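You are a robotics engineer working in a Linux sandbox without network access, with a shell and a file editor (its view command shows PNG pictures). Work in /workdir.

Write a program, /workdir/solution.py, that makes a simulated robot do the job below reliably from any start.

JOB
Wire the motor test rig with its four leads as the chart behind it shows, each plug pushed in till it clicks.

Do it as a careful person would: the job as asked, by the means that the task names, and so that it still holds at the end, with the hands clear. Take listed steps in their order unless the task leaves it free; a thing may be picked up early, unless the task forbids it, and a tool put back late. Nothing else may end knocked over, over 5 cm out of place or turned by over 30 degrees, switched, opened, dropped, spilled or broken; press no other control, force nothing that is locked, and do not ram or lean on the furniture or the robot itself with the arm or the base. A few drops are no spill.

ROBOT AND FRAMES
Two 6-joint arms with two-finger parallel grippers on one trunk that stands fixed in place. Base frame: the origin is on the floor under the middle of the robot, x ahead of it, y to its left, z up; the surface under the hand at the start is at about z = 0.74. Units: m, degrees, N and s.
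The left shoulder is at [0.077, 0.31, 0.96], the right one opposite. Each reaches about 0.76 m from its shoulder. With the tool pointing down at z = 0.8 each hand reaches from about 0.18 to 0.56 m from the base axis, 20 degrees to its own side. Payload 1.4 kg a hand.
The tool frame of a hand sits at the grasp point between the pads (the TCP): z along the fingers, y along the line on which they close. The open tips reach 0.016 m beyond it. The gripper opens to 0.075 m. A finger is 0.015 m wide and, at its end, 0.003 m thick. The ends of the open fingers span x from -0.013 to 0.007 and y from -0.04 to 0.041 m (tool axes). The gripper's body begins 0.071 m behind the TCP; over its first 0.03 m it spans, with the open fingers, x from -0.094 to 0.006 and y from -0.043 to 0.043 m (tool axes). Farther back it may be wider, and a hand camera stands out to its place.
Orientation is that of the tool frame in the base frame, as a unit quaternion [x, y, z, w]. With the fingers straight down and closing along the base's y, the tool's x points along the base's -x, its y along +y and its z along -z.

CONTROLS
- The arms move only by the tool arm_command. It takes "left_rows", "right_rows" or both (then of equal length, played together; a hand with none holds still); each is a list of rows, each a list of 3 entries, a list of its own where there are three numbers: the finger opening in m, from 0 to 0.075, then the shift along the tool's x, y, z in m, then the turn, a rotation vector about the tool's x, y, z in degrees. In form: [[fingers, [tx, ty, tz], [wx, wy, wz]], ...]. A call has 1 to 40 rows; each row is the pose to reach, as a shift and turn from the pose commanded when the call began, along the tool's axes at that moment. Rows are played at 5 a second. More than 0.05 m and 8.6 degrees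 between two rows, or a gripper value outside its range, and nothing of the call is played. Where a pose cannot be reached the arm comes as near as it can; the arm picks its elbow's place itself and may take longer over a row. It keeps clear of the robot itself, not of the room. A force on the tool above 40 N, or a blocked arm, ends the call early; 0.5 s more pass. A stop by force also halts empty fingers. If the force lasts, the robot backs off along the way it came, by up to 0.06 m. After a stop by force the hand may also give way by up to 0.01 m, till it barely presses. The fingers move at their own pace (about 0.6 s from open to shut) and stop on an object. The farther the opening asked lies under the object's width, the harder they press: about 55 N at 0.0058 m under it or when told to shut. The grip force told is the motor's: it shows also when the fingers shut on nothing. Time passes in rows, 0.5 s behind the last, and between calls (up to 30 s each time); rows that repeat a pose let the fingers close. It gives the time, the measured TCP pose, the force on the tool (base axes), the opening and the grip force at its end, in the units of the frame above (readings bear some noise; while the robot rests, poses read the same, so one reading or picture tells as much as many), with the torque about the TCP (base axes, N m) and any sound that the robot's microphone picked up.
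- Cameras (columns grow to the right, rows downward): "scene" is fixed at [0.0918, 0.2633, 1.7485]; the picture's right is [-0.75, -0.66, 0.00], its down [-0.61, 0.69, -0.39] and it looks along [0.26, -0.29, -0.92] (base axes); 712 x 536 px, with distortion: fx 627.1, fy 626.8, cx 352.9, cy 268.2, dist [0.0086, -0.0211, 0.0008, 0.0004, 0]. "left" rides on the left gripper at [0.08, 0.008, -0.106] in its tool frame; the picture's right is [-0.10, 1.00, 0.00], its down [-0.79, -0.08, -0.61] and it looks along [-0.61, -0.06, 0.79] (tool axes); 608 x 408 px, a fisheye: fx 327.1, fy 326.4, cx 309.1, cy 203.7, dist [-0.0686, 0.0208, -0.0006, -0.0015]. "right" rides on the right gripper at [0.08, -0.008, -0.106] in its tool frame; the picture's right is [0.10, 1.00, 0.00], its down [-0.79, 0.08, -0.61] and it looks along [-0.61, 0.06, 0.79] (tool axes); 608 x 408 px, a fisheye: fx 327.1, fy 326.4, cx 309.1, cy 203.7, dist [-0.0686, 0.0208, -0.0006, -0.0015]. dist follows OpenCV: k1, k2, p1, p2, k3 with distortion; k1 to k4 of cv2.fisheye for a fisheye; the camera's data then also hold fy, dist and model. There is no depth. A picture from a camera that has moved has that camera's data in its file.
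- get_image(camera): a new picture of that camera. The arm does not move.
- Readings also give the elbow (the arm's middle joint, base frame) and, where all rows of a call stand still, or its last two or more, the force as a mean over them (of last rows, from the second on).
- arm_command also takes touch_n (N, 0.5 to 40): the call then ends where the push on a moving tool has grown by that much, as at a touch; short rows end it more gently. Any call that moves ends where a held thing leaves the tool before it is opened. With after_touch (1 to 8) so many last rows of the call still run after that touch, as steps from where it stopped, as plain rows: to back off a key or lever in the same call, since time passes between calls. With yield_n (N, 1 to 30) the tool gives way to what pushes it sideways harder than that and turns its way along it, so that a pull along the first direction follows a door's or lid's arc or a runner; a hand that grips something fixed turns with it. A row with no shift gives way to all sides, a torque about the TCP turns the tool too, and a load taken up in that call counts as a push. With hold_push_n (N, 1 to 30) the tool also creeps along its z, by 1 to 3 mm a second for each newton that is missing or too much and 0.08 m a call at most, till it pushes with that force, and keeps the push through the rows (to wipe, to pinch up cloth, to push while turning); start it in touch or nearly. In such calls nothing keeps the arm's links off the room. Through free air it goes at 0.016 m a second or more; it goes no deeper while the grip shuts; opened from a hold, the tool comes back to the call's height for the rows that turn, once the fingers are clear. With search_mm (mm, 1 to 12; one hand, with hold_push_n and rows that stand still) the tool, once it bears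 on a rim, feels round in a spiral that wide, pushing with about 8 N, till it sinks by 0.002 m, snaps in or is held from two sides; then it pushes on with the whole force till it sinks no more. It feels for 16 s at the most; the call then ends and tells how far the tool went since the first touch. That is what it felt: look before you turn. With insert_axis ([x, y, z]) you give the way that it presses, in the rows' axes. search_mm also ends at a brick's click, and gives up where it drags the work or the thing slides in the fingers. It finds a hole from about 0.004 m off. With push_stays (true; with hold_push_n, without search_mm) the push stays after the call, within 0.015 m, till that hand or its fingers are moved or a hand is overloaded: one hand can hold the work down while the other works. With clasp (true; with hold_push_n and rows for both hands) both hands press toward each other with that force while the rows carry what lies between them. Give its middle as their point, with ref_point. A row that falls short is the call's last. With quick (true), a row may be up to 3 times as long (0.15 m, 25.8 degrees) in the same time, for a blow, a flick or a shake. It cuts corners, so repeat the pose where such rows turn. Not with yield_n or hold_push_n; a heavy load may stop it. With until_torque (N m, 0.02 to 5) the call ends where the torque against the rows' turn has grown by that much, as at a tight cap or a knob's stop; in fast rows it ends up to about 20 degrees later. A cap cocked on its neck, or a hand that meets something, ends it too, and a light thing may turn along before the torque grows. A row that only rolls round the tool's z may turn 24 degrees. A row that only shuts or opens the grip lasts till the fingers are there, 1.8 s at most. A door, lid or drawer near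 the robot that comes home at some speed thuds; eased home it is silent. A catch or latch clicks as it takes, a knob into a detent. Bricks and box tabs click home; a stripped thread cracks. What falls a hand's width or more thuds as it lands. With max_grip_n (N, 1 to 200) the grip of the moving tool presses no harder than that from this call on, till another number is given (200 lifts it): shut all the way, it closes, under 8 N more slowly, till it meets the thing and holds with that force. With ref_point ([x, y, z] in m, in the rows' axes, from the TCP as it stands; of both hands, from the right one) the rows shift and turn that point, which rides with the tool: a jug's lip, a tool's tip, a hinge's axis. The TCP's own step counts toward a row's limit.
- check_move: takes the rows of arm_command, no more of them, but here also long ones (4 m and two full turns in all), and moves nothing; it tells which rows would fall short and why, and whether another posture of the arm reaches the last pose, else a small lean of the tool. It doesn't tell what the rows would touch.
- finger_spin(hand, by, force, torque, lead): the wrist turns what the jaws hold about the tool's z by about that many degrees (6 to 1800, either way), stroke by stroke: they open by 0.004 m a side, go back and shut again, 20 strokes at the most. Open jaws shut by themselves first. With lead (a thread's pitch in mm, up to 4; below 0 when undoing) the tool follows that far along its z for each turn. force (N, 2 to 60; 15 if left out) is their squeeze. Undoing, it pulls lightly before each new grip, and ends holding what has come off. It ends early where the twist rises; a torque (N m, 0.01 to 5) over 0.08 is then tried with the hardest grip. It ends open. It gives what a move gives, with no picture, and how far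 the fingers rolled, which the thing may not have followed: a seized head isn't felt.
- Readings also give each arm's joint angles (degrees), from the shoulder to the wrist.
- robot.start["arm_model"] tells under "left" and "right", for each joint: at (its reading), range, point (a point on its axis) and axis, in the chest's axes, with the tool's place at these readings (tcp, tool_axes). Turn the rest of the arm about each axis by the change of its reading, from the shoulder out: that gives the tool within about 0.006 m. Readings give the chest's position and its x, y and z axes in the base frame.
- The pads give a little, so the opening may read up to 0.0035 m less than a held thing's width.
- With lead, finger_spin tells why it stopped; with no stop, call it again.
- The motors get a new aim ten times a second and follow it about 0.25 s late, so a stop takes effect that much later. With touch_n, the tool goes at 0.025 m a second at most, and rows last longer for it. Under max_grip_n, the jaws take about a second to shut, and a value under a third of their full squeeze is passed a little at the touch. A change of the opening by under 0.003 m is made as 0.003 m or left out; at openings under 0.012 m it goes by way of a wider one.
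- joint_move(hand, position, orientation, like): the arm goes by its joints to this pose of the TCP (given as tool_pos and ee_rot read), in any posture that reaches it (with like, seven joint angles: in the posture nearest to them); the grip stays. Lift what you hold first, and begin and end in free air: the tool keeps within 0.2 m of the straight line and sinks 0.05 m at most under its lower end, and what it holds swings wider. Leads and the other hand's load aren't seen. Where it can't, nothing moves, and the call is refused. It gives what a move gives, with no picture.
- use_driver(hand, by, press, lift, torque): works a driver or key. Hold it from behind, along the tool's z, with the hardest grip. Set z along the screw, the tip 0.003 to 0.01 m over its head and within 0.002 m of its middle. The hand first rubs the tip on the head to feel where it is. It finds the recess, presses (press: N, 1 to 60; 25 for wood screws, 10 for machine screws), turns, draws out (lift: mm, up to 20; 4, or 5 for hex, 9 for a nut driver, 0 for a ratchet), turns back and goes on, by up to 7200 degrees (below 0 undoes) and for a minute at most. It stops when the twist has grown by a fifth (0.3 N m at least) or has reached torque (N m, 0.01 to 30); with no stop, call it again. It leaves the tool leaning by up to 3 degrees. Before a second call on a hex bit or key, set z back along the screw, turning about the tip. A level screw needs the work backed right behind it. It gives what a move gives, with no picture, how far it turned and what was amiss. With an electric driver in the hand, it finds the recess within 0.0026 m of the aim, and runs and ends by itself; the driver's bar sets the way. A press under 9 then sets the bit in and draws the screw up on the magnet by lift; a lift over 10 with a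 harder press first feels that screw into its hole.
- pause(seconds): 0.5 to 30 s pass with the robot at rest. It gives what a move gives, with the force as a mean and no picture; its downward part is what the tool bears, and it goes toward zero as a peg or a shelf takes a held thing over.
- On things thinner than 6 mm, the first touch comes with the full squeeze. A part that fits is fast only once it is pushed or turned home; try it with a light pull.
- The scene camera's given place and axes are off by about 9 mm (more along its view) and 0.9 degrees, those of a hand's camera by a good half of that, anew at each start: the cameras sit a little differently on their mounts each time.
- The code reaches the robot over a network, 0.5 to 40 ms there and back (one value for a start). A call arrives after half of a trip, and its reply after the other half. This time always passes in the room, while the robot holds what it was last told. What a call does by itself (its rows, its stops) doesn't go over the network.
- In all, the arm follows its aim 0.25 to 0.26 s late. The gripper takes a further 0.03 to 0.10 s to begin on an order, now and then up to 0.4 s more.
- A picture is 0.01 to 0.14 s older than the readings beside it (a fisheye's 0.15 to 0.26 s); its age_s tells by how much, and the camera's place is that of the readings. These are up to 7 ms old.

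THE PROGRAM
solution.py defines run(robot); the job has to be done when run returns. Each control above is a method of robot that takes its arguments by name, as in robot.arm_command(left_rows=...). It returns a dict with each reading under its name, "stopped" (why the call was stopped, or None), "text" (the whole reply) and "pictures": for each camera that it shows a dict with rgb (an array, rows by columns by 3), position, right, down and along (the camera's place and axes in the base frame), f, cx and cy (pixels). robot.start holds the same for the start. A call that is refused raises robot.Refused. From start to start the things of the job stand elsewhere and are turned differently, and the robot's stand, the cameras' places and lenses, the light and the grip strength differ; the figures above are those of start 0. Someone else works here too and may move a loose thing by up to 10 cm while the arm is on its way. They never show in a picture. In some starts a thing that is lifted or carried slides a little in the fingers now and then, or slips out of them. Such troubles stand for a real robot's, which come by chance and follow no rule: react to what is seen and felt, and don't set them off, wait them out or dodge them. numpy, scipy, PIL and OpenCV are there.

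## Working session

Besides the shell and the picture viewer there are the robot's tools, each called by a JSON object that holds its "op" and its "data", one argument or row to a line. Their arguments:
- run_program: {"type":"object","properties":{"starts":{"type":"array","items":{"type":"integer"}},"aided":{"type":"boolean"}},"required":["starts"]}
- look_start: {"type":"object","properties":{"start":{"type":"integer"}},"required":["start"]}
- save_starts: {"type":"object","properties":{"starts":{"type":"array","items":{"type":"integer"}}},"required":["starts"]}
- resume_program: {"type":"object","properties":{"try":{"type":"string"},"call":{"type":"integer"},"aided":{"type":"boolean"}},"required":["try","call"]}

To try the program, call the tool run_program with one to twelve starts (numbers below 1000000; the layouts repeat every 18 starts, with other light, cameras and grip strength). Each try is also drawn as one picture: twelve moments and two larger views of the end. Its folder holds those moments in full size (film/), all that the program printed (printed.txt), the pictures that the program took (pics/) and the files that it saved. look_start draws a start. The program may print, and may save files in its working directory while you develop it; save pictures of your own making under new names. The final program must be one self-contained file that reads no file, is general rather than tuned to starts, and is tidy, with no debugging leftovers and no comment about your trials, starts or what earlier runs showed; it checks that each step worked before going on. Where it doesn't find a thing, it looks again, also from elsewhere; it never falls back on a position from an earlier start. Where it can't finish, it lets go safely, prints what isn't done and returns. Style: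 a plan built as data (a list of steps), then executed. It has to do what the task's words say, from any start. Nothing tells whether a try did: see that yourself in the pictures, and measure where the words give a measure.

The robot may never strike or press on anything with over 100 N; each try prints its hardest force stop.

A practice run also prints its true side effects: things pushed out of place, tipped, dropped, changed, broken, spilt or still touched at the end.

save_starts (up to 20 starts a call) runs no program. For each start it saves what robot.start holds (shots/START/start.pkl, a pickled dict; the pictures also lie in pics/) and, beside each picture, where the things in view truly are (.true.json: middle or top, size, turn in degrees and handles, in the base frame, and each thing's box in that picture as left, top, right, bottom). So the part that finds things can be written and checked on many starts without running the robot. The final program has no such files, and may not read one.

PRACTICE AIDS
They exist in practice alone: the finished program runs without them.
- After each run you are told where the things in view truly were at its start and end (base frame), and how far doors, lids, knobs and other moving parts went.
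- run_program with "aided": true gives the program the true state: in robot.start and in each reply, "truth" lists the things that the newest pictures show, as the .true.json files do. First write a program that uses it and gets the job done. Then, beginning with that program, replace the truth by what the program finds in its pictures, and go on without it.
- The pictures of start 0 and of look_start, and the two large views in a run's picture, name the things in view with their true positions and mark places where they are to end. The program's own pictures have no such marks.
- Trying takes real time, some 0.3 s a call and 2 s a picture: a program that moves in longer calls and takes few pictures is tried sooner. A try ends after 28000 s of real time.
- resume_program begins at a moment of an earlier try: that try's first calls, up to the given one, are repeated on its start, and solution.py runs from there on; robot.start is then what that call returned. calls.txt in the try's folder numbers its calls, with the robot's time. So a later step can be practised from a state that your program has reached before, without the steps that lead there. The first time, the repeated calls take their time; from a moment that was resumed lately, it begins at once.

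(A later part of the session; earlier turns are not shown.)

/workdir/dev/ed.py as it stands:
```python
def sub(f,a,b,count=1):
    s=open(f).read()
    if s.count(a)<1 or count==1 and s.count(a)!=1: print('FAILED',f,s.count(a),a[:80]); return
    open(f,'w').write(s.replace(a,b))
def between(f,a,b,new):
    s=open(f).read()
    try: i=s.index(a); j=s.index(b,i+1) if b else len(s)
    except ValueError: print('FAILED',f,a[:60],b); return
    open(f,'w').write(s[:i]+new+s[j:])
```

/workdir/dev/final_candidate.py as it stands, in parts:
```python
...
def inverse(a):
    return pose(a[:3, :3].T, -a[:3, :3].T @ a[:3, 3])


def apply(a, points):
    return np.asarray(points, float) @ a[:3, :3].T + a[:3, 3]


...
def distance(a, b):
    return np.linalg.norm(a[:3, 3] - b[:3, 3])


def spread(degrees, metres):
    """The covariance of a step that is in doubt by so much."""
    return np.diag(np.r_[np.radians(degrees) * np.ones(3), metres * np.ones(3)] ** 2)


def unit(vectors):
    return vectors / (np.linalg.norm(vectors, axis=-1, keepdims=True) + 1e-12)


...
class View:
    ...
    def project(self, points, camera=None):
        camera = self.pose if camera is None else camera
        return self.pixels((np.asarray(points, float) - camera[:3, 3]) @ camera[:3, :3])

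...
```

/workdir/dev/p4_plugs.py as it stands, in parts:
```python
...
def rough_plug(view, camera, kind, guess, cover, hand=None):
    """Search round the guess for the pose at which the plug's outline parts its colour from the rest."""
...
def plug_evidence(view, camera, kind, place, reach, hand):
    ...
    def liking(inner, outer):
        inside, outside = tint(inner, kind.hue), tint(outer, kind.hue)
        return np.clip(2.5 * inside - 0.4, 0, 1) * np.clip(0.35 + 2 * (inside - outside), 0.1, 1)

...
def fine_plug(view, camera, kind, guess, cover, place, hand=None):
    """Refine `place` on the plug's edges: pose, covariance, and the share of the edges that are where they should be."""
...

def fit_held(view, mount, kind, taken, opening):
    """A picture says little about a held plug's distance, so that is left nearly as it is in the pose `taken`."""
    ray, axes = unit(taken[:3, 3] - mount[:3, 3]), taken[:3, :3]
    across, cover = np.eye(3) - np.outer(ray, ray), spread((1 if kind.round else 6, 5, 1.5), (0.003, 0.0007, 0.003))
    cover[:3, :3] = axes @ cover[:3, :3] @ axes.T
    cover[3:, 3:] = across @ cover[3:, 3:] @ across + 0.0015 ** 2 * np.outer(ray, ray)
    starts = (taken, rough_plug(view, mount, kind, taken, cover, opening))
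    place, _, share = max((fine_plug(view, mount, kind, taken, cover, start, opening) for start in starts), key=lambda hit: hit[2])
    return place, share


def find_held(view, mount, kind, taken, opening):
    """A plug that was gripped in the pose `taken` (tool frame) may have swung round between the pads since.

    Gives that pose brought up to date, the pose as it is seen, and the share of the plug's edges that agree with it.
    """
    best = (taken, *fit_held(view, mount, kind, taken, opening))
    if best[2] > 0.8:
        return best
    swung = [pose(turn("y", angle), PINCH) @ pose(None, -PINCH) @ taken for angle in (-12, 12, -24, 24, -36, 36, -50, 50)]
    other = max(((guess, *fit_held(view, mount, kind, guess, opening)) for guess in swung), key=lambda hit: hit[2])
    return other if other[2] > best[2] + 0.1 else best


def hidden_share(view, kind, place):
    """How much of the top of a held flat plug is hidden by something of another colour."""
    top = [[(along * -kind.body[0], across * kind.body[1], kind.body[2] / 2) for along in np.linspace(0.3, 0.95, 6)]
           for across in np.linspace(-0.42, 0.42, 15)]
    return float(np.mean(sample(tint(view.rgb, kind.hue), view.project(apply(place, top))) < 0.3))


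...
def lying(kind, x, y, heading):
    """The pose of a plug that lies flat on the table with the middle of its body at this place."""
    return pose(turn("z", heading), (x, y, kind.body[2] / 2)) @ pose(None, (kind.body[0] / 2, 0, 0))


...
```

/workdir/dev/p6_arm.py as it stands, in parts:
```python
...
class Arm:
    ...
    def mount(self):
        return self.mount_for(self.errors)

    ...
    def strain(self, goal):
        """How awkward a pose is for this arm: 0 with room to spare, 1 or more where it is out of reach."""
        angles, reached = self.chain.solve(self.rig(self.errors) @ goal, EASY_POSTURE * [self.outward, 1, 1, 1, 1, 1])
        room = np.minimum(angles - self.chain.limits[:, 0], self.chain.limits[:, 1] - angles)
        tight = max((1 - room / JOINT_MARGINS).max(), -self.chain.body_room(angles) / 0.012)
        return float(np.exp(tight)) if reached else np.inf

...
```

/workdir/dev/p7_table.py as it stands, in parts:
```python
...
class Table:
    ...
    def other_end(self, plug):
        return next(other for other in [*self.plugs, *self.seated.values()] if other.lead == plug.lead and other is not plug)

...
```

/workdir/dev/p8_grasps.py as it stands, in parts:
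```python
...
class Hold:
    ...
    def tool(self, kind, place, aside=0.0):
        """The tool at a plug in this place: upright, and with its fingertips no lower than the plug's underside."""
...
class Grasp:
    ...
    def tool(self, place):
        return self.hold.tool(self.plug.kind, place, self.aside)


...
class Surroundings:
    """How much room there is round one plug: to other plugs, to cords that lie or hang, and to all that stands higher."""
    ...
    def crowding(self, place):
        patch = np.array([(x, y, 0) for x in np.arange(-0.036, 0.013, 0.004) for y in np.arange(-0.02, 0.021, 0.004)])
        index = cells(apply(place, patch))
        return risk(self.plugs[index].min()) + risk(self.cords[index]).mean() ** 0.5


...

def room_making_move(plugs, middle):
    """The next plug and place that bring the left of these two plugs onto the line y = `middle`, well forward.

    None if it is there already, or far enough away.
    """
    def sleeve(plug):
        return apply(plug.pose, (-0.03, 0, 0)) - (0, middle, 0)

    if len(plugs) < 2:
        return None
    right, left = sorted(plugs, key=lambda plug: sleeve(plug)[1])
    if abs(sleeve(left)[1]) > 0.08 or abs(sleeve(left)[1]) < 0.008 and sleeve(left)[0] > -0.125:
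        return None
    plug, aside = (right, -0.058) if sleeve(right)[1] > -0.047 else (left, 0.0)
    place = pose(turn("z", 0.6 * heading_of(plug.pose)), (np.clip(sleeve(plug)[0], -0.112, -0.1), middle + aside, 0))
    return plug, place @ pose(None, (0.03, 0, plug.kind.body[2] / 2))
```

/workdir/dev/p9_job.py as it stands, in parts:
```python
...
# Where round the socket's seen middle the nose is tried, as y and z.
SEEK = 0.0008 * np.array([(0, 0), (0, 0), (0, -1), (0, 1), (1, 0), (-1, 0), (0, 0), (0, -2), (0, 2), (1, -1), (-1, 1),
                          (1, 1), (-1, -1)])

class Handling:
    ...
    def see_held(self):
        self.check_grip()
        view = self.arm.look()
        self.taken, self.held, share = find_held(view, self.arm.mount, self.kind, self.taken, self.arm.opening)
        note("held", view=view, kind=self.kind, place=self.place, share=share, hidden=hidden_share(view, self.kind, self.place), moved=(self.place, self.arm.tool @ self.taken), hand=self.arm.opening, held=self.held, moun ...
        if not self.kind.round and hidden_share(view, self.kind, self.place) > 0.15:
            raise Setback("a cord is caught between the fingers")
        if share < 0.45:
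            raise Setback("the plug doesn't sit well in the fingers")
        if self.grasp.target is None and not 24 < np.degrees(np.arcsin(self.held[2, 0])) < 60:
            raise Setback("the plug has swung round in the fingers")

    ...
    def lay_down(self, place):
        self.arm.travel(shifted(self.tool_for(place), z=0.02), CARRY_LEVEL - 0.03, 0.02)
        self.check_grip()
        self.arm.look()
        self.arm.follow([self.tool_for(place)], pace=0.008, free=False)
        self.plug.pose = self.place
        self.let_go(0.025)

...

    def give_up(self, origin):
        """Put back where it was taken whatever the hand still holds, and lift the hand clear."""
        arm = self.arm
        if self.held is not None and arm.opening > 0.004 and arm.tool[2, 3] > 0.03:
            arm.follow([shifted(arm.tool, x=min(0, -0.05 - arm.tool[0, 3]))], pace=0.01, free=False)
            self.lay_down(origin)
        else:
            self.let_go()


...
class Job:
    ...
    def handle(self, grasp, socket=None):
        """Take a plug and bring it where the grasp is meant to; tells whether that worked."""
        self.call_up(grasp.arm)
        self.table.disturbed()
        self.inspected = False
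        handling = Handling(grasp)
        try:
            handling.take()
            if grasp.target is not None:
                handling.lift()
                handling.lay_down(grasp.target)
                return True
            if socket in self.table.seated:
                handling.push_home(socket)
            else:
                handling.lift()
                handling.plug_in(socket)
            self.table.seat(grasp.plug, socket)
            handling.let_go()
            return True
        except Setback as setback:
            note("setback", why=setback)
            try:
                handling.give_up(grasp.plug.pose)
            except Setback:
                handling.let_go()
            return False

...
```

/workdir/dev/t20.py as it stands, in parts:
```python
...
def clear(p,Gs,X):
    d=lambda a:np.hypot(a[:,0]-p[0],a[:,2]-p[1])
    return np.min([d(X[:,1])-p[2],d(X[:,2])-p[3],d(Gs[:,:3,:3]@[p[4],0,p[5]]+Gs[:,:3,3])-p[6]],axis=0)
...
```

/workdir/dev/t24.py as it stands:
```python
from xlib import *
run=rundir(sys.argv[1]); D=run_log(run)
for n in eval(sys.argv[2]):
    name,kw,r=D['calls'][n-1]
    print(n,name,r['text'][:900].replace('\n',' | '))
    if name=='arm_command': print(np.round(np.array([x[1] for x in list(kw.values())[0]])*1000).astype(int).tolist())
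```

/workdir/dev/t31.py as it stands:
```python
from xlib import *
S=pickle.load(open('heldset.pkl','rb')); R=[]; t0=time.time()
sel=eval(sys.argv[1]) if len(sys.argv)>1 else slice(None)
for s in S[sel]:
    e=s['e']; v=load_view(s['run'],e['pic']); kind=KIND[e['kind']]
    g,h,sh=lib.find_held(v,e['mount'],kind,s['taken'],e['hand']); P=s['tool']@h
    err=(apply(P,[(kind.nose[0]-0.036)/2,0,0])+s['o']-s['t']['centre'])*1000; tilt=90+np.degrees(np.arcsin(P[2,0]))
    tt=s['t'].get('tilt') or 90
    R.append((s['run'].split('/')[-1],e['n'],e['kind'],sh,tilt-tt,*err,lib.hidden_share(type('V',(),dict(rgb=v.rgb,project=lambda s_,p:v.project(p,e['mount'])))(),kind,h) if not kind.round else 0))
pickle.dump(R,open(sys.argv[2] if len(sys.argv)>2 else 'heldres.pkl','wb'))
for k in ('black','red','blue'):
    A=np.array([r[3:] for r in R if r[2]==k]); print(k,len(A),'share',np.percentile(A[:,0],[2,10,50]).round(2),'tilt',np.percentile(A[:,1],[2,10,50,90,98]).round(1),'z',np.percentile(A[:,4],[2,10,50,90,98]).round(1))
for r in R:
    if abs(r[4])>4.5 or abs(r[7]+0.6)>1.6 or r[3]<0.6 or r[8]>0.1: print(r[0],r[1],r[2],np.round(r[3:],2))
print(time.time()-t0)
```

View /workdir/view/a.png

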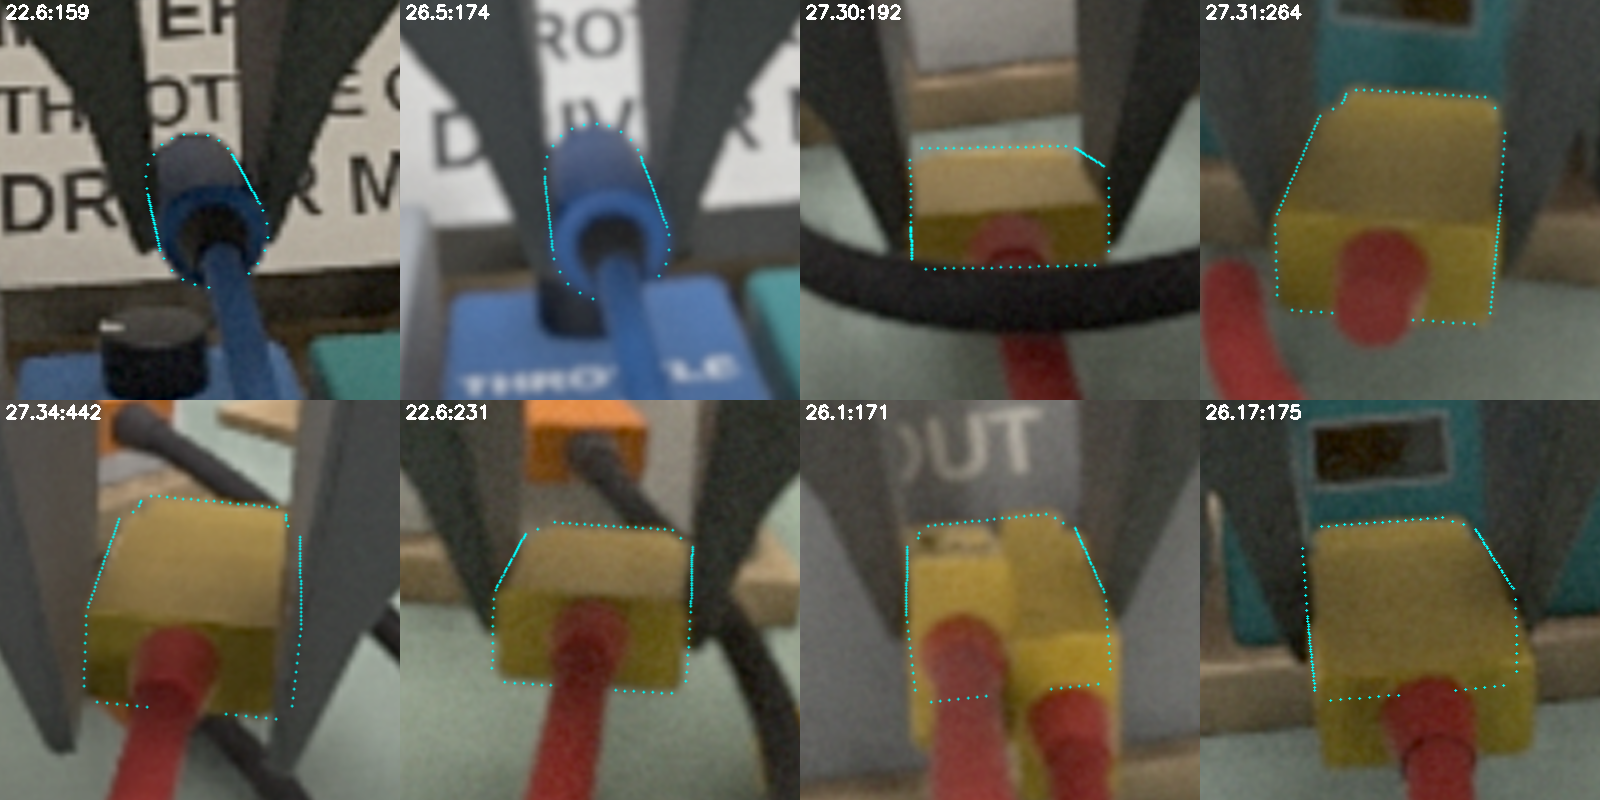

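```bash
cd /workdir/dev; cat > e.py <<'E'
from ed import *
between('p4_plugs.py','def fit_held(','def find_held(','''def fit_held(view, mount, kind, taken, opening):
    """A picture says little about a held plug's distance, so that is left nearly as it is in the pose `taken`.

    Sheen can take the colour off the plug's top, so a fit that explains only its rear face counts for less.
    """
    ray, axes = unit(taken[:3, 3] - mount[:3, 3]), taken[:3, :3]
    across, cover = np.eye(3) - np.outer(ray, ray), spread((1 if kind.round else 6, 5, 1.5), (0.003, 0.0007, 0.003))
    cover[:3, :3] = axes @ cover[:3, :3] @ axes.T
    cover[3:, 3:] = across @ cover[3:, 3:] @ across + 0.0015 ** 2 * np.outer(ray, ray)
    hits = []
    for start in (taken, rough_plug(view, mount, kind, taken, cover, opening)):
        place, _, share = fine_plug(view, mount, kind, taken, cover, start, opening)
        over_top = apply(inverse(place), mount[:3, 3])[2] - kind.body[2] / 2
        hits.append((place, share * (1 if over_top > 0.005 else 0.6)))
    return max(hits, key=lambda hit: hit[1])


''')
sub('p4_plugs.py',"view.project(apply(place, top))) < 0.3))","view.project(apply(place, top))) < 0.15))")
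E
python e.py; python t31.py "slice(None)" held_new.pkl
```

```text
black 80 share [0.77 0.81 0.93] tilt [-0.4 -0.1  0.5  1.3  1.7] z [-1.9 -1.6 -1.1 -0.5 -0.2]
red 158 share [0.57 0.79 0.93] tilt [-3.1 -0.2  0.5  1.3  9.4] z [-2.  -1.5 -0.8 -0.3  2. ]
blue 62 share [0.7  0.78 0.9 ] tilt [-1.8 -1.1 -0.4  0.4  1. ] z [-1.9 -1.6 -1.1 -0.6 -0.4]
022_start5 229 red [ 0.43 -2.35 -9.91 -2.06  3.33  0.01]
022_start6 159 blue [ 0.49 -0.6   1.75 -0.54 -1.76  0.  ]
022_start6 231 red [ 0.88  1.1  -3.99  0.56  1.16  0.  ]
026_start1 137 red [ 0.57 18.78 -3.91 -4.7   4.77  0.  ]
026_start1 171 red [ 0.72  8.23 -0.27 -5.21  1.39  0.  ]
026_start1 201 red [ 0.6   9.59 -1.32 -5.53  1.91  0.  ]
026_start1 237 red [ 0.64  9.86 -0.62 -5.52  0.5   0.  ]
026_start1 265 red [ 0.64  9.9  -0.34 -5.69  1.04  0.01]
026_start14 268 red [ 0.75  0.44  0.86 -1.5  -2.45  0.  ]
026_start17 129 red [ 0.52 -4.36  1.34 -0.49  0.71  0.31]
026_start17 175 red [  0.59 -10.33   9.65  -0.07   0.62   0.  ]
027_start30 192 red [ 0.67 -7.56 -0.77  0.08  1.97  0.01]
027_start31 264 red [  0.89   0.77   2.18 -13.09  -2.43   0.  ]
027_start34 442 red [ 0.79 -1.99 -5.59  5.55  3.46  0.  ]
031_start59 290 red [ 0.54 -1.5   1.88 -1.31 -1.5   0.  ]
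94.44611692428589
```

```bash
cd /workdir/dev; cp p4_plugs.py /tmp/p4.bak; cat > e.py <<'E'
from ed import *
sub('p4_plugs.py',"return np.clip(2.5 * inside - 0.4, 0, 1) * np.clip(0.35","return np.clip(2.5 * inside - 0.4, 0.25 * (hand is not None), 1) * np.clip(0.35")
E
python e.py; python t31.py "slice(None)" held_new2.pkl
```

```text
black 80 share [0.77 0.81 0.93] tilt [-0.4 -0.1  0.5  1.2  1.7] z [-1.9 -1.6 -1.1 -0.5 -0.2]
red 158 share [0.57 0.79 0.93] tilt [-2.9 -0.2  0.5  1.3  9.4] z [-2.  -1.5 -0.8 -0.3  2. ]
blue 62 share [0.72 0.79 0.9 ] tilt [-1.8 -1.1 -0.3  0.5  1.4] z [-1.9 -1.6 -1.1 -0.5 -0.4]
022_start5 229 red [ 0.43 -2.35 -9.91 -2.06  3.33  0.01]
022_start6 159 blue [ 0.81 14.81  2.84 -0.64  2.01  0.  ]
022_start6 231 red [ 0.88  1.1  -3.99  0.56  1.16  0.  ]
026_start1 137 red [ 0.57 18.78 -3.91 -4.7   4.78  0.  ]
026_start1 171 red [ 0.72  8.23 -0.27 -5.21  1.39  0.  ]
026_start1 201 red [ 0.6   9.59 -1.32 -5.53  1.91  0.  ]
026_start1 237 red [ 0.64  9.86 -0.62 -5.52  0.5   0.  ]
026_start1 265 red [ 0.64  9.9  -0.34 -5.69  1.04  0.01]
026_start14 268 red [ 0.75  0.44  0.86 -1.5  -2.45  0.  ]
026_start17 129 red [ 0.52 -4.36  1.34 -0.49  0.71  0.31]
026_start17 175 red [  0.59 -10.33   9.65  -0.07   0.62   0.  ]
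027_start30 192 red [ 0.68 -7.52 -0.77  0.09  1.96  0.01]
027_start31 264 red [  0.89   0.77   2.18 -13.09  -2.43   0.  ]
027_start34 442 red [ 0.79 -1.99 -5.59  5.55  3.46  0.  ]
031_start59 290 red [ 0.54 -1.5   1.88 -1.31 -1.5   0.  ]
93.30571413040161
```

```bash
cd /workdir/dev; cp /tmp/p4.bak p4_plugs.py; cat > e.py <<'E'
from ed import *
sub('p9_job.py',"if share < 0.45:","if share < 0.4:")
sub('p9_job.py','''    def give_up(self, origin):
        """Put back where it was taken whatever the hand still holds, and lift the hand clear."""
''','''    def give_up(self, table):
        """Lay down whatever the hand still holds, and lift the hand clear."""
''')
sub('p9_job.py',"self.lay_down(origin)","self.lay_down(fallback_place(table, self.grasp, self.place))")
sub('p9_job.py',"handling.give_up(grasp.plug.pose)","handling.give_up(self.table)")
sub('p9_job.py','''SEEK = 0.0008 * np.array([(0, 0), (0, 0), (0, -1), (0, 1), (1, 0), (-1, 0), (0, 0), (0, -2), (0, 2), (1, -1), (-1, 1),
                          (1, 1), (-1, -1)])''','''SEEK = 0.0008 * np.array([(0, 0), (0, 0), (0, -1), (0, 1), (1, 0), (-1, 0), (0, -2), (0, 2), (2, 0), (-2, 0)])''')
sub('p8_grasps.py','def room_making_move(','''def fallback_place(table, grasp, place):
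    """Where to lay down a plug that is held at `place`: where it was taken, unless its whole lead has come along."""
    plug, around = grasp.plug, Surroundings(table, grasp.plug)
    if distance(place, plug.pose) < 0.15 or table.other_end(plug) not in table.plugs:
        return plug.pose
    spots = [lying(plug.kind, x, place[1, 3] + aside, 0)
             for x, aside in product(np.arange(-0.12, -0.05, 0.02), np.arange(-0.03, 0.031, 0.01))]
    return min(spots, key=lambda spot: around.crowding(spot) + distance(spot, place)
               + min(grasp.arm.strain(grasp.tool(spot)), 2))


def room_making_move(''')
E
python e.py; sed -n '/^28 /,/^44 /p' ../runs/031_start47/notes.txt | cut -c1-220; sed -n '/^133 grasp/,/^148 /p' ../runs/031_start67/notes.txt | cut -c1-220; python t24.py 31.47 "[37]"; python t24.py 31.67 "[143]"; python show.py 31.47 "[31,34,36]" crop
```

```text
28 survey m10 mot(-130,198,-5) mot(-136,140,-5) pow(-70,-172,-8) sup(-88,27,-29) sig(-78,-68,10) sig(-85,-11,9) sup(-61,79,-27) pow(-90,-269,-24)
28 grasp motor lead right at(-136,140,-5) H32/-23 op41 as0 enNone c0.82 TANGLE socket=STAND IN
31 lying m6 moved[-0.7 -1.1 -0.5] [-0.7 -0.1  0.5] tool[0.2 1.4 0.2] [-3.8 -1.5 72.9] T[-0.4  0.2  0.1] 1 90 sh0.96
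34 lying m4 moved[0.  0.1 0.1] [ 0.1 -0.  -0.2] tool[ 0.3 -0.1 -0. ] [ 0.7  1.1 15.9] T[-0.3  0.2 -0.1] 1 90 sh0.87
36 lying m3 moved[-0.2  0.1 -0.2] [-0.   0.   0.1] tool[-0.4 -0.1  0.1] [ 0.3 -1.3  0.8] T[-0.3  0.3  0. ] 0 90 sh0.85
   !37 stopped in row 1 (right hand): the force on the tool passed its limit at 40 N (the readings are from after the stop); the commanded pose is now the measured one 
37 grip opening=0.0208
38 setback why=the fingers don't hold the plug as they should
44 survey m11 mot(-119,206,-0) mot(-117,181,14) sup(-77,28,-32) sig(-78,-68,10) sig(-85,-11,5) sup(-42,124,-13)
133 grasp supply lead left at(-70,71,-46) H32/-23 op41 as0 enNone c0.19 socket=METER IN
135 lying m8 moved[-4.2  0.9  0.1] [-1.1  0.2  0.4] tool[2.6 3.  0.4] [-5.8 -0.9 63.3] T[ 0.7 -0.4 -0.8] -0 90 sh0.97
138 lying m7 moved[-0.1  0.1  0.3] [-0.6  0.4  0.7] tool[-0.1 -0.3 -0.2] [ 0.7 -2.1 15.6] T[ 0.1 -0.  -0.2] 0 90 sh0.97
140 lying m4 moved[-0.4 -0.1  0.1] [ 0.  -0.1  0. ] tool[ 0.4  0.8 -0.5] [-1.4  1.4 -0.5] T[ 0.1 -0.1 -0.2] 0 90 sh0.93
141 grip opening=0.0198
   !143 stopped in row 6 (left hand): the held thing left the tool; the commanded pose is now the measured one 
143 setback why=the left arm was stopped
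148 survey m13 sig(-68,-49,-26) sig(-96,-102,-27) sup(-37,83,-32)
37 arm_command time: 77.7 | left_tool_pos: [0.2649, 0.4491, 0.9884] | left_ee_rot: [-0.018, 0.999, -0.007, -0.029] | left_ft_force: [0.9, -0.7, -0.3] | left_mean force: [-3.96, -3.07, -3.59] | left_wrist_torque: [0.02, 0.01, 0.0] | left_opening: 0.0694 | left_gripper_force: 0.1 | left_joint angles: [-30.6, 7.1, 0.0, 95.8, 80.5, 91.0, -28.6] | left_elbow: [0.105, 0.327, 1.2218] | right_tool_pos: [0.3358, 0.1174, 0.7634] | right_ee_rot: [0.05, 0.963, -0.01, 0.264] | right_ft_force: [1.7, 3.2, 0.7] | right_mean force: [-0.18, -0.66, 5.33] | right_wrist_torque: [-0.04, -0.02, 0.0] | right_opening: 0.0208 | right_gripper_force: 0.1 | right_joint angles: [61.5, 54.9, 0.0, 75.0, 36.9, 118.0, 64.2] | right_elbow: [0.173, -0.093, 1.1121] | right joints allow a turn about the tool's z of: [50.0, -190.0] | chest position: [-0.0001, -0.0, 0.96] | chest axes: [[1.0, 0.0, 0.0], [0.0, 1.0, 0.0], [0.0, 0.0, 1.0]] | stops so far: 1, the hardest at 40 N | stopped i
[[0, 0, 0], [0, 0, 0], [0, 0, 0], [0, 0, 0]]
143 arm_command time: 247.1 | left_tool_pos: [0.4009, 0.0833, 0.8205] | left_ee_rot: [0.279, 0.929, -0.076, 0.23] | left_ft_force: [-0.4, 0.6, 0.1] | left_wrist_torque: [0.01, -0.01, 0.08] | left_opening: 0.0 | left_gripper_force: 32.0 | left_joint angles: [31.9, 23.7, 0.0, 116.1, 12.2, 88.5, -1.1] | left_elbow: [0.1669, 0.2331, 1.202] | right_tool_pos: [0.2771, -0.4556, 0.999] | right_ee_rot: [-0.049, 0.999, 0.005, -0.014] | right_ft_force: [0.4, -0.6, 0.0] | right_wrist_torque: [0.04, 0.01, 0.0] | right_opening: 0.0338 | right_gripper_force: 0.1 | right_joint angles: [-29.9, 8.1, 0.0, 91.9, 81.7, 90.4, -35.4] | right_elbow: [0.1101, -0.3279, 1.221] | left joints allow a turn about the tool's z of: [120.0, -120.0] | chest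 position: [0.0001, 0.0, 0.9601] | chest axes: [[1.0, 0.0, 0.0], [0.0, 1.0, 0.0], [0.0, 0.0, 1.0]] | stops so far: 7 | stopped in row 6 (left hand): the held thing left the tool; the commanded pose is now the measured one
[[-9, 0, -17], [-18, -1, -34], [-18, -1, -34], [-15, 1, -17], [-15, 1, -15], [-20, 3, -11], [-26, 4, -8], [-31, 6, -5], [-37, 7, -2], [-43, 9, 1], [-49, 10, 4], [-49, 10, 4], [-38, 11, 23], [-28, 11, 38], [-28, 11, 38], [-28, 11, 38], [-28, 11, 38]]
```

View /workdir/view/a.png

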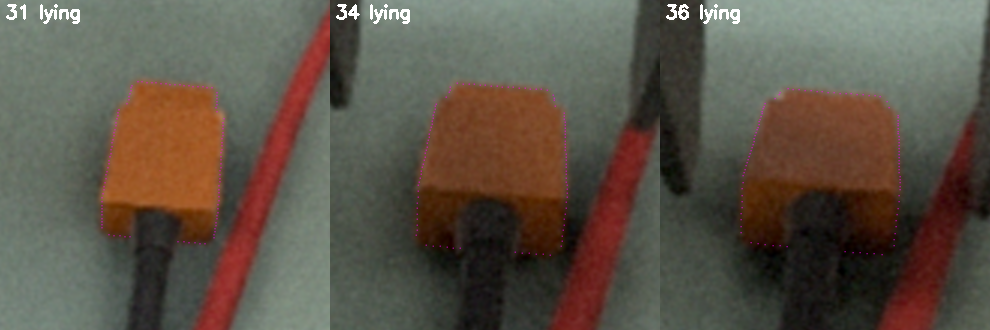

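{"op": "run_program", "data": {
  "starts": [75,70,61,63,68,69,71,64,85,77],
  "aided": true
}}

```text
start 75: the program ran to its end; ended at 603 s after 334 calls; force stops 0; side effects: none; picture: runs/032_start75/film.png
truly, at the start (base frame, m): red lead middle [0.359, 0.077, 0.746]; red lead plug middle [0.432, 0.157, 0.745], turned -59.0 degrees; red lead plug middle [0.463, 0.108, 0.746], turned -58.0 degrees; red lead middle [0.363, -0.074, 0.743]; red lead plug middle [0.471, -0.078, 0.745], turned -107.0 degrees; red lead plug middle [0.454, -0.133, 0.745], turned -107.0 degrees; blue lead middle [0.361, 0.041, 0.743]; blue lead plug middle [0.473, 0.052, 0.746], turned -97.0 degrees; blue lead plug middle [0.46, -0.003, 0.746], turned -98.0 degrees; black lead middle [0.374, 0.216, 0.743]; black lead plug middle [0.467, 0.271, 0.745], turned -75.0 degrees; black lead plug middle [0.482, 0.215, 0.745], turned -75.0 degrees; orange motor arm middle [0.35, -0.323, 0.771], turned -88.0 degrees; arm board middle [0.447, -0.325, 0.748], turned -90.0 degrees; blue motor arm middle [0.415, -0.323, 0.771], turned -89.0 degrees; orange motor arm middle [0.479, -0.323, 0.771], turned -91.0 degrees
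truly, at the end (base frame, m): red lead middle [0.427, 0.218, 0.768]; red lead plug middle [0.527, 0.285, 0.782], turned -90.0 degrees; red lead plug middle [0.527, 0.151, 0.782], turned -90.0 degrees; red lead middle [0.425, 0.049, 0.771]; red lead plug middle [0.527, 0.101, 0.782], turned -90.0 degrees; red lead plug middle [0.527, -0.004, 0.782], turned -90.0 degrees; blue lead middle [0.429, 0.13, 0.769]; blue lead plug middle [0.529, 0.21, 0.782], turned -90.0 degrees; blue lead plug middle [0.529, 0.046, 0.782], turned -91.0 degrees; black lead middle [0.424, -0.091, 0.77]; black lead plug middle [0.527, -0.054, 0.782], turned -90.0 degrees; black lead plug middle [0.527, -0.13, 0.782], turned -91.0 degrees; orange motor arm middle [0.35, -0.323, 0.771], turned -88.0 degrees; blue motor arm middle [0.415, -0.323, 0.771], turned -89.0 degrees; orange motor arm middle [0.479, -0.323, 0.771], turned -91.0 degrees; arm board middle [0.447, -0.325, 0.748], turned -90.0 degrees
seen in:8 calls 334 t 603 cpu 41 setbacks 0 dabs 23 snaps 8

start 70: the program ran to its end; ended at 694 s after 366 calls; force stops 0; side effects: none; picture: runs/032_start70/film.png
truly, at the start (base frame, m): red lead middle [0.352, 0.115, 0.743]; red lead plug middle [0.457, 0.144, 0.745], turned -91.0 degrees; red lead plug middle [0.456, 0.086, 0.745], turned -90.0 degrees; red lead middle [0.307, -0.072, 0.745]; red lead plug middle [0.415, -0.081, 0.746], turned -110.0 degrees; red lead plug middle [0.393, -0.138, 0.745], turned -112.0 degrees; blue lead middle [0.337, -0.043, 0.743]; blue lead plug middle [0.421, 0.03, 0.746], turned -64.0 degrees; blue lead plug middle [0.446, -0.022, 0.746], turned -64.0 degrees; black lead middle [0.376, 0.265, 0.743]; black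 lead plug middle [0.479, 0.301, 0.745], turned -87.0 degrees; black lead plug middle [0.482, 0.243, 0.745], turned -86.0 degrees; orange motor arm middle [0.35, -0.323, 0.771], turned -88.0 degrees; blue motor arm middle [0.415, -0.323, 0.771], turned -89.0 degrees; orange motor arm middle [0.479, -0.323, 0.771], turned -91.0 degrees; arm board middle [0.447, -0.325, 0.748], turned -90.0 degrees
truly, at the end (base frame, m): red lead middle [0.427, 0.217, 0.768]; red lead plug middle [0.527, 0.285, 0.782], turned -89.0 degrees; red lead plug middle [0.527, 0.151, 0.782], turned -90.0 degrees; red lead middle [0.425, 0.048, 0.77]; red lead plug middle [0.527, 0.101, 0.782], turned -90.0 degrees; red lead plug middle [0.527, -0.004, 0.782], turned -90.0 degrees; blue lead middle [0.429, 0.13, 0.769]; blue lead plug middle [0.529, 0.21, 0.782], turned -90.0 degrees; blue lead plug middle [0.529, 0.046, 0.782], turned -90.0 degrees; black lead middle [0.424, -0.092, 0.77]; black lead plug middle [0.527, -0.054, 0.782], turned -90.0 degrees; black lead plug middle [0.527, -0.13, 0.782], turned -90.0 degrees; orange motor arm middle [0.35, -0.323, 0.771], turned -88.0 degrees; blue motor arm middle [0.415, -0.323, 0.771], turned -89.0 degrees; orange motor arm middle [0.479, -0.323, 0.771], turned -91.0 degrees; arm board middle [0.447, -0.325, 0.748], turned -90.0 degrees
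seen in:8 calls 366 t 694 cpu 60 setbacks 2 dabs 24 snaps 8

start 61: the program ran to its end; ended at 553 s after 315 calls; force stops 0; side effects: none; picture: runs/032_start61/film.png
truly, at the start (base frame, m): red lead middle [0.373, 0.008, 0.743]; red lead plug middle [0.458, 0.074, 0.745], turned -68.0 degrees; red lead plug middle [0.48, 0.021, 0.745], turned -68.0 degrees; red lead middle [0.334, -0.23, 0.743]; red lead plug middle [0.422, -0.168, 0.745], turned -70.0 degrees; red lead plug middle [0.442, -0.222, 0.745], turned -70.0 degrees; blue lead middle [0.346, -0.105, 0.743]; blue lead plug middle [0.44, -0.047, 0.746], turned -74.0 degrees; blue lead plug middle [0.456, -0.103, 0.746], turned -74.0 degrees; black lead middle [0.307, 0.13, 0.743]; black lead plug middle [0.397, 0.189, 0.745], turned -72.0 degrees; black lead plug middle [0.415, 0.134, 0.745], turned -72.0 degrees; orange motor arm middle [0.35, -0.423, 0.771], turned -88.0 degrees; arm board middle [0.447, -0.425, 0.748], turned -90.0 degrees; blue motor arm middle [0.415, -0.423, 0.771], turned -89.0 degrees; orange motor arm middle [0.479, -0.423, 0.771], turned -91.0 degrees
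truly, at the end (base frame, m): red lead middle [0.427, 0.118, 0.769]; red lead plug middle [0.527, 0.185, 0.782], turned -90.0 degrees; red lead plug middle [0.527, 0.051, 0.782], turned -90.0 degrees; red lead middle [0.425, -0.052, 0.771]; red lead plug middle [0.527, 0.001, 0.782], turned -90.0 degrees; red lead plug middle [0.527, -0.104, 0.782], turned -90.0 degrees; blue lead middle [0.429, 0.029, 0.77]; blue lead plug middle [0.529, 0.11, 0.782], turned -90.0 degrees; blue lead plug middle [0.529, -0.054, 0.782], turned -90.0 degrees; black lead middle [0.424, -0.192, 0.77]; black lead plug middle [0.527, -0.154, 0.782], turned -90.0 degrees; black lead plug middle [0.527, -0.23, 0.782], turned -90.0 degrees; orange motor arm middle [0.35, -0.423, 0.771], turned -88.0 degrees; blue motor arm middle [0.415, -0.423, 0.771], turned -89.0 degrees; arm board middle [0.447, -0.425, 0.748], turned -90.0 degrees; orange motor arm middle [0.479, -0.423, 0.771], turned -91.0 degrees
seen in:8 calls 315 t 553 cpu 39 setbacks 0 dabs 25 snaps 8

start 63: the program ran to its end; ended at 570 s after 328 calls; force stops 0; side effects: none; picture: runs/032_start63/film.png
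truly, at the start (base frame, m): red lead middle [0.288, -0.011, 0.743]; red lead plug middle [0.382, 0.044, 0.745], turned -76.0 degrees; red lead plug middle [0.396, -0.012, 0.745], turned -75.0 degrees; red lead middle [0.28, -0.143, 0.745]; red lead plug middle [0.387, -0.161, 0.746], turned -115.0 degrees; red lead plug middle [0.36, -0.217, 0.745], turned -117.0 degrees; blue lead middle [0.307, -0.11, 0.743]; blue lead plug middle [0.405, -0.059, 0.746], turned -77.0 degrees; blue lead plug middle [0.418, -0.116, 0.746], turned -80.0 degrees; black lead middle [0.271, 0.136, 0.743]; black lead plug middle [0.361, 0.196, 0.745], turned -72.0 degrees; black lead plug middle [0.379, 0.141, 0.745], turned -72.0 degrees; orange motor arm middle [0.3, -0.423, 0.771], turned -88.0 degrees; arm board middle [0.397, -0.425, 0.748], turned -90.0 degrees; blue motor arm middle [0.365, -0.423, 0.771], turned -89.0 degrees; orange motor arm middle [0.429, -0.423, 0.771], turned -91.0 degrees
truly, at the end (base frame, m): red lead middle [0.377, 0.118, 0.768]; red lead plug middle [0.477, 0.185, 0.782], turned -90.0 degrees; red lead plug middle [0.477, 0.051, 0.782], turned -90.0 degrees; red lead middle [0.375, -0.052, 0.772]; red lead plug middle [0.477, 0.001, 0.782], turned -90.0 degrees; red lead plug middle [0.477, -0.104, 0.782], turned -90.0 degrees; blue lead middle [0.379, 0.03, 0.769]; blue lead plug middle [0.479, 0.11, 0.782], turned -90.0 degrees; blue lead plug middle [0.479, -0.054, 0.782], turned -90.0 degrees; black lead middle [0.374, -0.192, 0.77]; black lead plug middle [0.477, -0.154, 0.782], turned -90.0 degrees; black lead plug middle [0.477, -0.23, 0.782], turned -90.0 degrees; orange motor arm middle [0.3, -0.423, 0.771], turned -88.0 degrees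; blue motor arm middle [0.365, -0.423, 0.771], turned -89.0 degrees; orange motor arm middle [0.429, -0.423, 0.771], turned -91.0 degrees; arm board middle [0.397, -0.425, 0.748], turned -90.0 degrees
seen in:8 calls 328 t 570 cpu 39 setbacks 0 dabs 21 snaps 8

start 68: the program ran to its end; ended at 632 s after 360 calls; force stops 0; side effects: none; picture: runs/032_start68/film.png
truly, at the start (base frame, m): red lead middle [0.305, 0.035, 0.743]; red lead plug middle [0.411, 0.058, 0.745], turned -93.0 degrees; red lead plug middle [0.408, 0.0, 0.745], turned -93.0 degrees; red lead middle [0.285, -0.252, 0.743]; red lead plug middle [0.354, -0.169, 0.745], turned -55.0 degrees; red lead plug middle [0.387, -0.216, 0.745], turned -55.0 degrees; blue lead middle [0.319, -0.124, 0.743]; blue lead plug middle [0.419, -0.077, 0.746], turned -80.0 degrees; blue lead plug middle [0.429, -0.134, 0.746], turned -80.0 degrees; black lead middle [0.328, 0.19, 0.743]; black lead plug middle [0.428, 0.23, 0.745], turned -84.0 degrees; black lead plug middle [0.434, 0.173, 0.745], turned -84.0 degrees; arm board middle [0.397, -0.425, 0.748], turned -90.0 degrees; blue motor arm middle [0.365, -0.423, 0.771], turned -89.0 degrees; orange motor arm middle [0.3, -0.423, 0.771], turned -88.0 degrees; orange motor arm middle [0.429, -0.423, 0.771], turned -91.0 degrees
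truly, at the end (base frame, m): red lead middle [0.377, 0.118, 0.769]; red lead plug middle [0.477, 0.185, 0.782], turned -90.0 degrees; red lead plug middle [0.477, 0.051, 0.782], turned -90.0 degrees; red lead middle [0.374, -0.052, 0.773]; red lead plug middle [0.477, 0.001, 0.782], turned -90.0 degrees; red lead plug middle [0.477, -0.103, 0.783], turned -92.0 degrees; blue lead middle [0.379, 0.03, 0.77]; blue lead plug middle [0.479, 0.11, 0.782], turned -90.0 degrees; blue lead plug middle [0.479, -0.054, 0.782], turned -90.0 degrees; black lead middle [0.374, -0.192, 0.769]; black lead plug middle [0.477, -0.154, 0.782], turned -90.0 degrees; black lead plug middle [0.477, -0.23, 0.782], turned -90.0 degrees; orange motor arm middle [0.3, -0.423, 0.771], turned -88.0 degrees; blue motor arm middle [0.365, -0.423, 0.771], turned -89.0 degrees; orange motor arm middle [0.429, -0.423, 0.771], turned -91.0 degrees; arm board middle [0.397, -0.425, 0.748], turned -90.0 degrees
seen in:8 calls 360 t 632 cpu 50 setbacks 1 dabs 24 snaps 8

start 69: the program ran to its end; ended at 541 s after 295 calls; force stops 0; side effects: none; picture: runs/032_start69/film.png
truly, at the start (base frame, m): red lead middle [0.293, 0.036, 0.743]; red lead plug middle [0.402, 0.041, 0.745], turned -103.0 degrees; red lead plug middle [0.387, -0.015, 0.745], turned -102.0 degrees; red lead middle [0.311, -0.257, 0.743]; red lead plug middle [0.409, -0.211, 0.745], turned -80.0 degrees; red lead plug middle [0.419, -0.268, 0.745], turned -80.0 degrees; blue lead middle [0.312, -0.074, 0.743]; blue lead plug middle [0.422, -0.089, 0.746], turned -113.0 degrees; blue lead plug middle [0.399, -0.142, 0.746], turned -113.0 degrees; black lead middle [0.295, 0.139, 0.743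]; black lead plug middle [0.383, 0.2, 0.745], turned -72.0 degrees; black lead plug middle [0.404, 0.146, 0.745], turned -71.0 degrees; arm board middle [0.397, -0.425, 0.748], turned -90.0 degrees; orange motor arm middle [0.3, -0.423, 0.771], turned -88.0 degrees; blue motor arm middle [0.365, -0.423, 0.771], turned -89.0 degrees; orange motor arm middle [0.429, -0.423, 0.771], turned -91.0 degrees
truly, at the end (base frame, m): red lead middle [0.377, 0.118, 0.768]; red lead plug middle [0.477, 0.185, 0.782], turned -90.0 degrees; red lead plug middle [0.477, 0.051, 0.782], turned -90.0 degrees; red lead middle [0.375, -0.052, 0.771]; red lead plug middle [0.477, 0.001, 0.782], turned -90.0 degrees; red lead plug middle [0.477, -0.104, 0.782], turned -90.0 degrees; blue lead middle [0.379, 0.029, 0.769]; blue lead plug middle [0.479, 0.11, 0.782], turned -90.0 degrees; blue lead plug middle [0.479, -0.054, 0.782], turned -90.0 degrees; black lead middle [0.374, -0.191, 0.771]; black lead plug middle [0.477, -0.154, 0.782], turned -91.0 degrees; black lead plug middle [0.477, -0.23, 0.782], turned -90.0 degrees; orange motor arm middle [0.3, -0.423, 0.771], turned -88.0 degrees; blue motor arm middle [0.365, -0.423, 0.771], turned -89.0 degrees; orange motor arm middle [0.429, -0.423, 0.771], turned -91.0 degrees; arm board middle [0.397, -0.425, 0.748], turned -90.0 degrees
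seen in:8 calls 295 t 541 cpu 35 setbacks 0 dabs 19 snaps 8

start 71: the program ran to its end; ended at 581 s after 319 calls; force stops 2, the hardest at 40 N; side effects: none; picture: runs/032_start71/film.png
truly, at the start (base frame, m): red lead middle [0.294, -0.001, 0.743]; red lead plug middle [0.396, 0.034, 0.745], turned -87.0 degrees; red lead plug middle [0.4, -0.024, 0.745], turned -87.0 degrees; red lead middle [0.311, -0.227, 0.743]; red lead plug middle [0.402, -0.168, 0.745], turned -72.0 degrees; red lead plug middle [0.419, -0.223, 0.745], turned -72.0 degrees; blue lead middle [0.31, -0.093, 0.743]; blue lead plug middle [0.417, -0.063, 0.746], turned -89.0 degrees; blue lead plug middle [0.418, -0.121, 0.746], turned -89.0 degrees; black lead middle [0.287, 0.224, 0.743]; black lead plug middle [0.395, 0.219, 0.745], turned -108.0 degrees; black lead plug middle [0.376, 0.164, 0.745], turned -108.0 degrees; arm board middle [0.397, -0.425, 0.748], turned -90.0 degrees; orange motor arm middle [0.3, -0.423, 0.771], turned -88.0 degrees; blue motor arm middle [0.365, -0.423, 0.771], turned -89.0 degrees; orange motor arm middle [0.429, -0.423, 0.771], turned -91.0 degrees
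truly, at the end (base frame, m): red lead middle [0.377, 0.117, 0.768]; red lead plug middle [0.477, 0.185, 0.782], turned -90.0 degrees; red lead plug middle [0.477, 0.051, 0.782], turned -90.0 degrees; red lead middle [0.374, -0.051, 0.772]; red lead plug middle [0.477, 0.001, 0.782], turned -90.0 degrees; red lead plug middle [0.477, -0.103, 0.783], turned -92.0 degrees; blue lead middle [0.379, 0.029, 0.769]; blue lead plug middle [0.479, 0.11, 0.782], turned -90.0 degrees; blue lead plug middle [0.479, -0.054, 0.782], turned -90.0 degrees; black lead middle [0.374, -0.192, 0.769]; black lead plug middle [0.477, -0.154, 0.782], turned -90.0 degrees; black lead plug middle [0.477, -0.23, 0.782], turned -90.0 degrees; orange motor arm middle [0.3, -0.423, 0.771], turned -88.0 degrees; blue motor arm middle [0.365, -0.423, 0.771], turned -89.0 degrees; orange motor arm middle [0.429, -0.423, 0.771], turned -91.0 degrees; arm board middle [0.397, -0.425, 0.748], turned -90.0 degrees
Setback: the left arm was stopped
seen in:8 calls 319 t 581 cpu 50 setbacks 1 dabs 13 snaps 8

start 64: the program ran to its end; ended at 572 s after 316 calls; force stops 0; side effects: none; picture: runs/032_start64/film.png
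truly, at the start (base frame, m): red lead middle [0.272, -0.013, 0.743]; red lead plug middle [0.353, 0.059, 0.745], turned -64.0 degrees; red lead plug middle [0.379, 0.007, 0.745], turned -64.0 degrees; red lead middle [0.292, -0.268, 0.743]; red lead plug middle [0.392, -0.226, 0.745], turned -83.0 degrees; red lead plug middle [0.399, -0.283, 0.745], turned -83.0 degrees; blue lead middle [0.325, -0.114, 0.743]; blue lead plug middle [0.43, -0.078, 0.746], turned -86.0 degrees; blue lead plug middle [0.434, -0.136, 0.746], turned -86.0 degrees; black lead middle [0.307, 0.178, 0.743]; black lead plug middle [0.41, 0.21, 0.745], turned -88.0 degrees; black lead plug middle [0.412, 0.152, 0.745], turned -88.0 degrees; arm board middle [0.397, -0.425, 0.748], turned -90.0 degrees; orange motor arm middle [0.3, -0.423, 0.771], turned -88.0 degrees; blue motor arm middle [0.365, -0.423, 0.771], turned -89.0 degrees; orange motor arm middle [0.429, -0.423, 0.771], turned -91.0 degrees
truly, at the end (base frame, m): red lead middle [0.377, 0.118, 0.768]; red lead plug middle [0.477, 0.185, 0.782], turned -90.0 degrees; red lead plug middle [0.477, 0.051, 0.782], turned -90.0 degrees; red lead middle [0.375, -0.052, 0.77]; red lead plug middle [0.477, 0.001, 0.782], turned -90.0 degrees; red lead plug middle [0.477, -0.104, 0.782], turned -90.0 degrees; blue lead middle [0.379, 0.029, 0.769]; blue lead plug middle [0.479, 0.11, 0.782], turned -90.0 degrees; blue lead plug middle [0.479, -0.054, 0.782], turned -90.0 degrees; black lead middle [0.374, -0.192, 0.77]; black lead plug middle [0.477, -0.154, 0.782], turned -90.0 degrees; black lead plug middle [0.477, -0.23, 0.782], turned -90.0 degrees; orange motor arm middle [0.3, -0.423, 0.771], turned -88.0 degrees; blue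 motor arm middle [0.365, -0.423, 0.771], turned -89.0 degrees; orange motor arm middle [0.429, -0.423, 0.771], turned -91.0 degrees; arm board middle [0.397, -0.425, 0.748], turned -90.0 degrees
seen in:8 calls 316 t 572 cpu 39 setbacks 0 dabs 26 snaps 8

start 85: the program ran to its end; ended at 557 s after 320 calls; force stops 0; side effects: none; picture: runs/032_start85/film.png
truly, at the start (base frame, m): red lead middle [0.324, 0.015, 0.745]; red lead plug middle [0.427, 0.044, 0.745], turned -90.0 degrees; red lead plug middle [0.429, -0.013, 0.746], turned -90.0 degrees; red lead middle [0.256, -0.24, 0.743]; red lead plug middle [0.353, -0.192, 0.745], turned -80.0 degrees; red lead plug middle [0.364, -0.249, 0.745], turned -80.0 degrees; blue lead middle [0.303, -0.042, 0.743]; blue lead plug middle [0.411, -0.068, 0.746], turned -118.0 degrees; blue lead plug middle [0.383, -0.119, 0.746], turned -119.0 degrees; black lead middle [0.285, 0.135, 0.743]; black lead plug middle [0.392, 0.146, 0.745], turned -100.0 degrees; black lead plug middle [0.383, 0.089, 0.745], turned -100.0 degrees; arm board middle [0.397, -0.425, 0.748], turned -90.0 degrees; orange motor arm middle [0.3, -0.423, 0.771], turned -88.0 degrees; blue motor arm middle [0.365, -0.423, 0.771], turned -89.0 degrees; orange motor arm middle [0.429, -0.423, 0.771], turned -91.0 degrees
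truly, at the end (base frame, m): red lead middle [0.377, 0.118, 0.769]; red lead plug middle [0.477, 0.185, 0.782], turned -89.0 degrees; red lead plug middle [0.477, 0.051, 0.782], turned -91.0 degrees; red lead middle [0.375, -0.052, 0.771]; red lead plug middle [0.477, 0.001, 0.782], turned -90.0 degrees; red lead plug middle [0.477, -0.104, 0.782], turned -90.0 degrees; blue lead middle [0.379, 0.03, 0.77]; blue lead plug middle [0.479, 0.11, 0.782], turned -90.0 degrees; blue lead plug middle [0.479, -0.054, 0.782], turned -91.0 degrees; black lead middle [0.374, -0.193, 0.77]; black lead plug middle [0.477, -0.154, 0.782], turned -90.0 degrees; black lead plug middle [0.477, -0.231, 0.782], turned -89.0 degrees; orange motor arm middle [0.3, -0.423, 0.771], turned -88.0 degrees; blue motor arm middle [0.365, -0.423, 0.771], turned -89.0 degrees; orange motor arm middle [0.429, -0.423, 0.771], turned -91.0 degrees; arm board middle [0.397, -0.425, 0.748], turned -90.0 degrees
seen in:8 calls 320 t 557 cpu 40 setbacks 0 dabs 19 snaps 8

start 77: the program ran to its end; ended at 542 s after 304 calls; force stops 0; side effects: none; picture: runs/032_start77/film.png
truly, at the start (base frame, m): red lead middle [0.292, -0.01, 0.745]; red lead plug middle [0.374, 0.062, 0.745], turned -64.0 degrees; red lead plug middle [0.398, 0.009, 0.746], turned -63.0 degrees; red lead middle [0.321, -0.177, 0.743]; red lead plug middle [0.426, -0.153, 0.745], turned -93.0 degrees; red lead plug middle [0.423, -0.211, 0.745], turned -93.0 degrees; blue lead middle [0.294, -0.075, 0.743]; blue lead plug middle [0.402, -0.051, 0.746], turned -93.0 degrees; blue lead plug middle [0.399, -0.109, 0.746], turned -93.0 degrees; black lead middle [0.311, 0.2, 0.743]; black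 lead plug middle [0.418, 0.212, 0.745], turned -99.0 degrees; black lead plug middle [0.409, 0.155, 0.745], turned -99.0 degrees; arm board middle [0.397, -0.425, 0.748], turned -90.0 degrees; blue motor arm middle [0.365, -0.423, 0.771], turned -89.0 degrees; orange motor arm middle [0.3, -0.423, 0.771], turned -88.0 degrees; orange motor arm middle [0.429, -0.423, 0.771], turned -91.0 degrees
truly, at the end (base frame, m): red lead middle [0.377, 0.118, 0.768]; red lead plug middle [0.477, 0.185, 0.782], turned -90.0 degrees; red lead plug middle [0.477, 0.051, 0.782], turned -90.0 degrees; red lead middle [0.375, -0.052, 0.771]; red lead plug middle [0.477, 0.001, 0.782], turned -90.0 degrees; red lead plug middle [0.477, -0.104, 0.782], turned -90.0 degrees; blue lead middle [0.379, 0.029, 0.77]; blue lead plug middle [0.479, 0.11, 0.782], turned -90.0 degrees; blue lead plug middle [0.479, -0.054, 0.782], turned -90.0 degrees; black lead middle [0.374, -0.192, 0.77]; black lead plug middle [0.477, -0.154, 0.782], turned -90.0 degrees; black lead plug middle [0.477, -0.23, 0.782], turned -90.0 degrees; orange motor arm middle [0.3, -0.423, 0.771], turned -88.0 degrees; blue motor arm middle [0.365, -0.423, 0.771], turned -89.0 degrees; orange motor arm middle [0.429, -0.423, 0.771], turned -91.0 degrees; arm board middle [0.397, -0.425, 0.748], turned -90.0 degrees
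seen in:8 calls 304 t 542 cpu 34 setbacks 0 dabs 15 snaps 8
```

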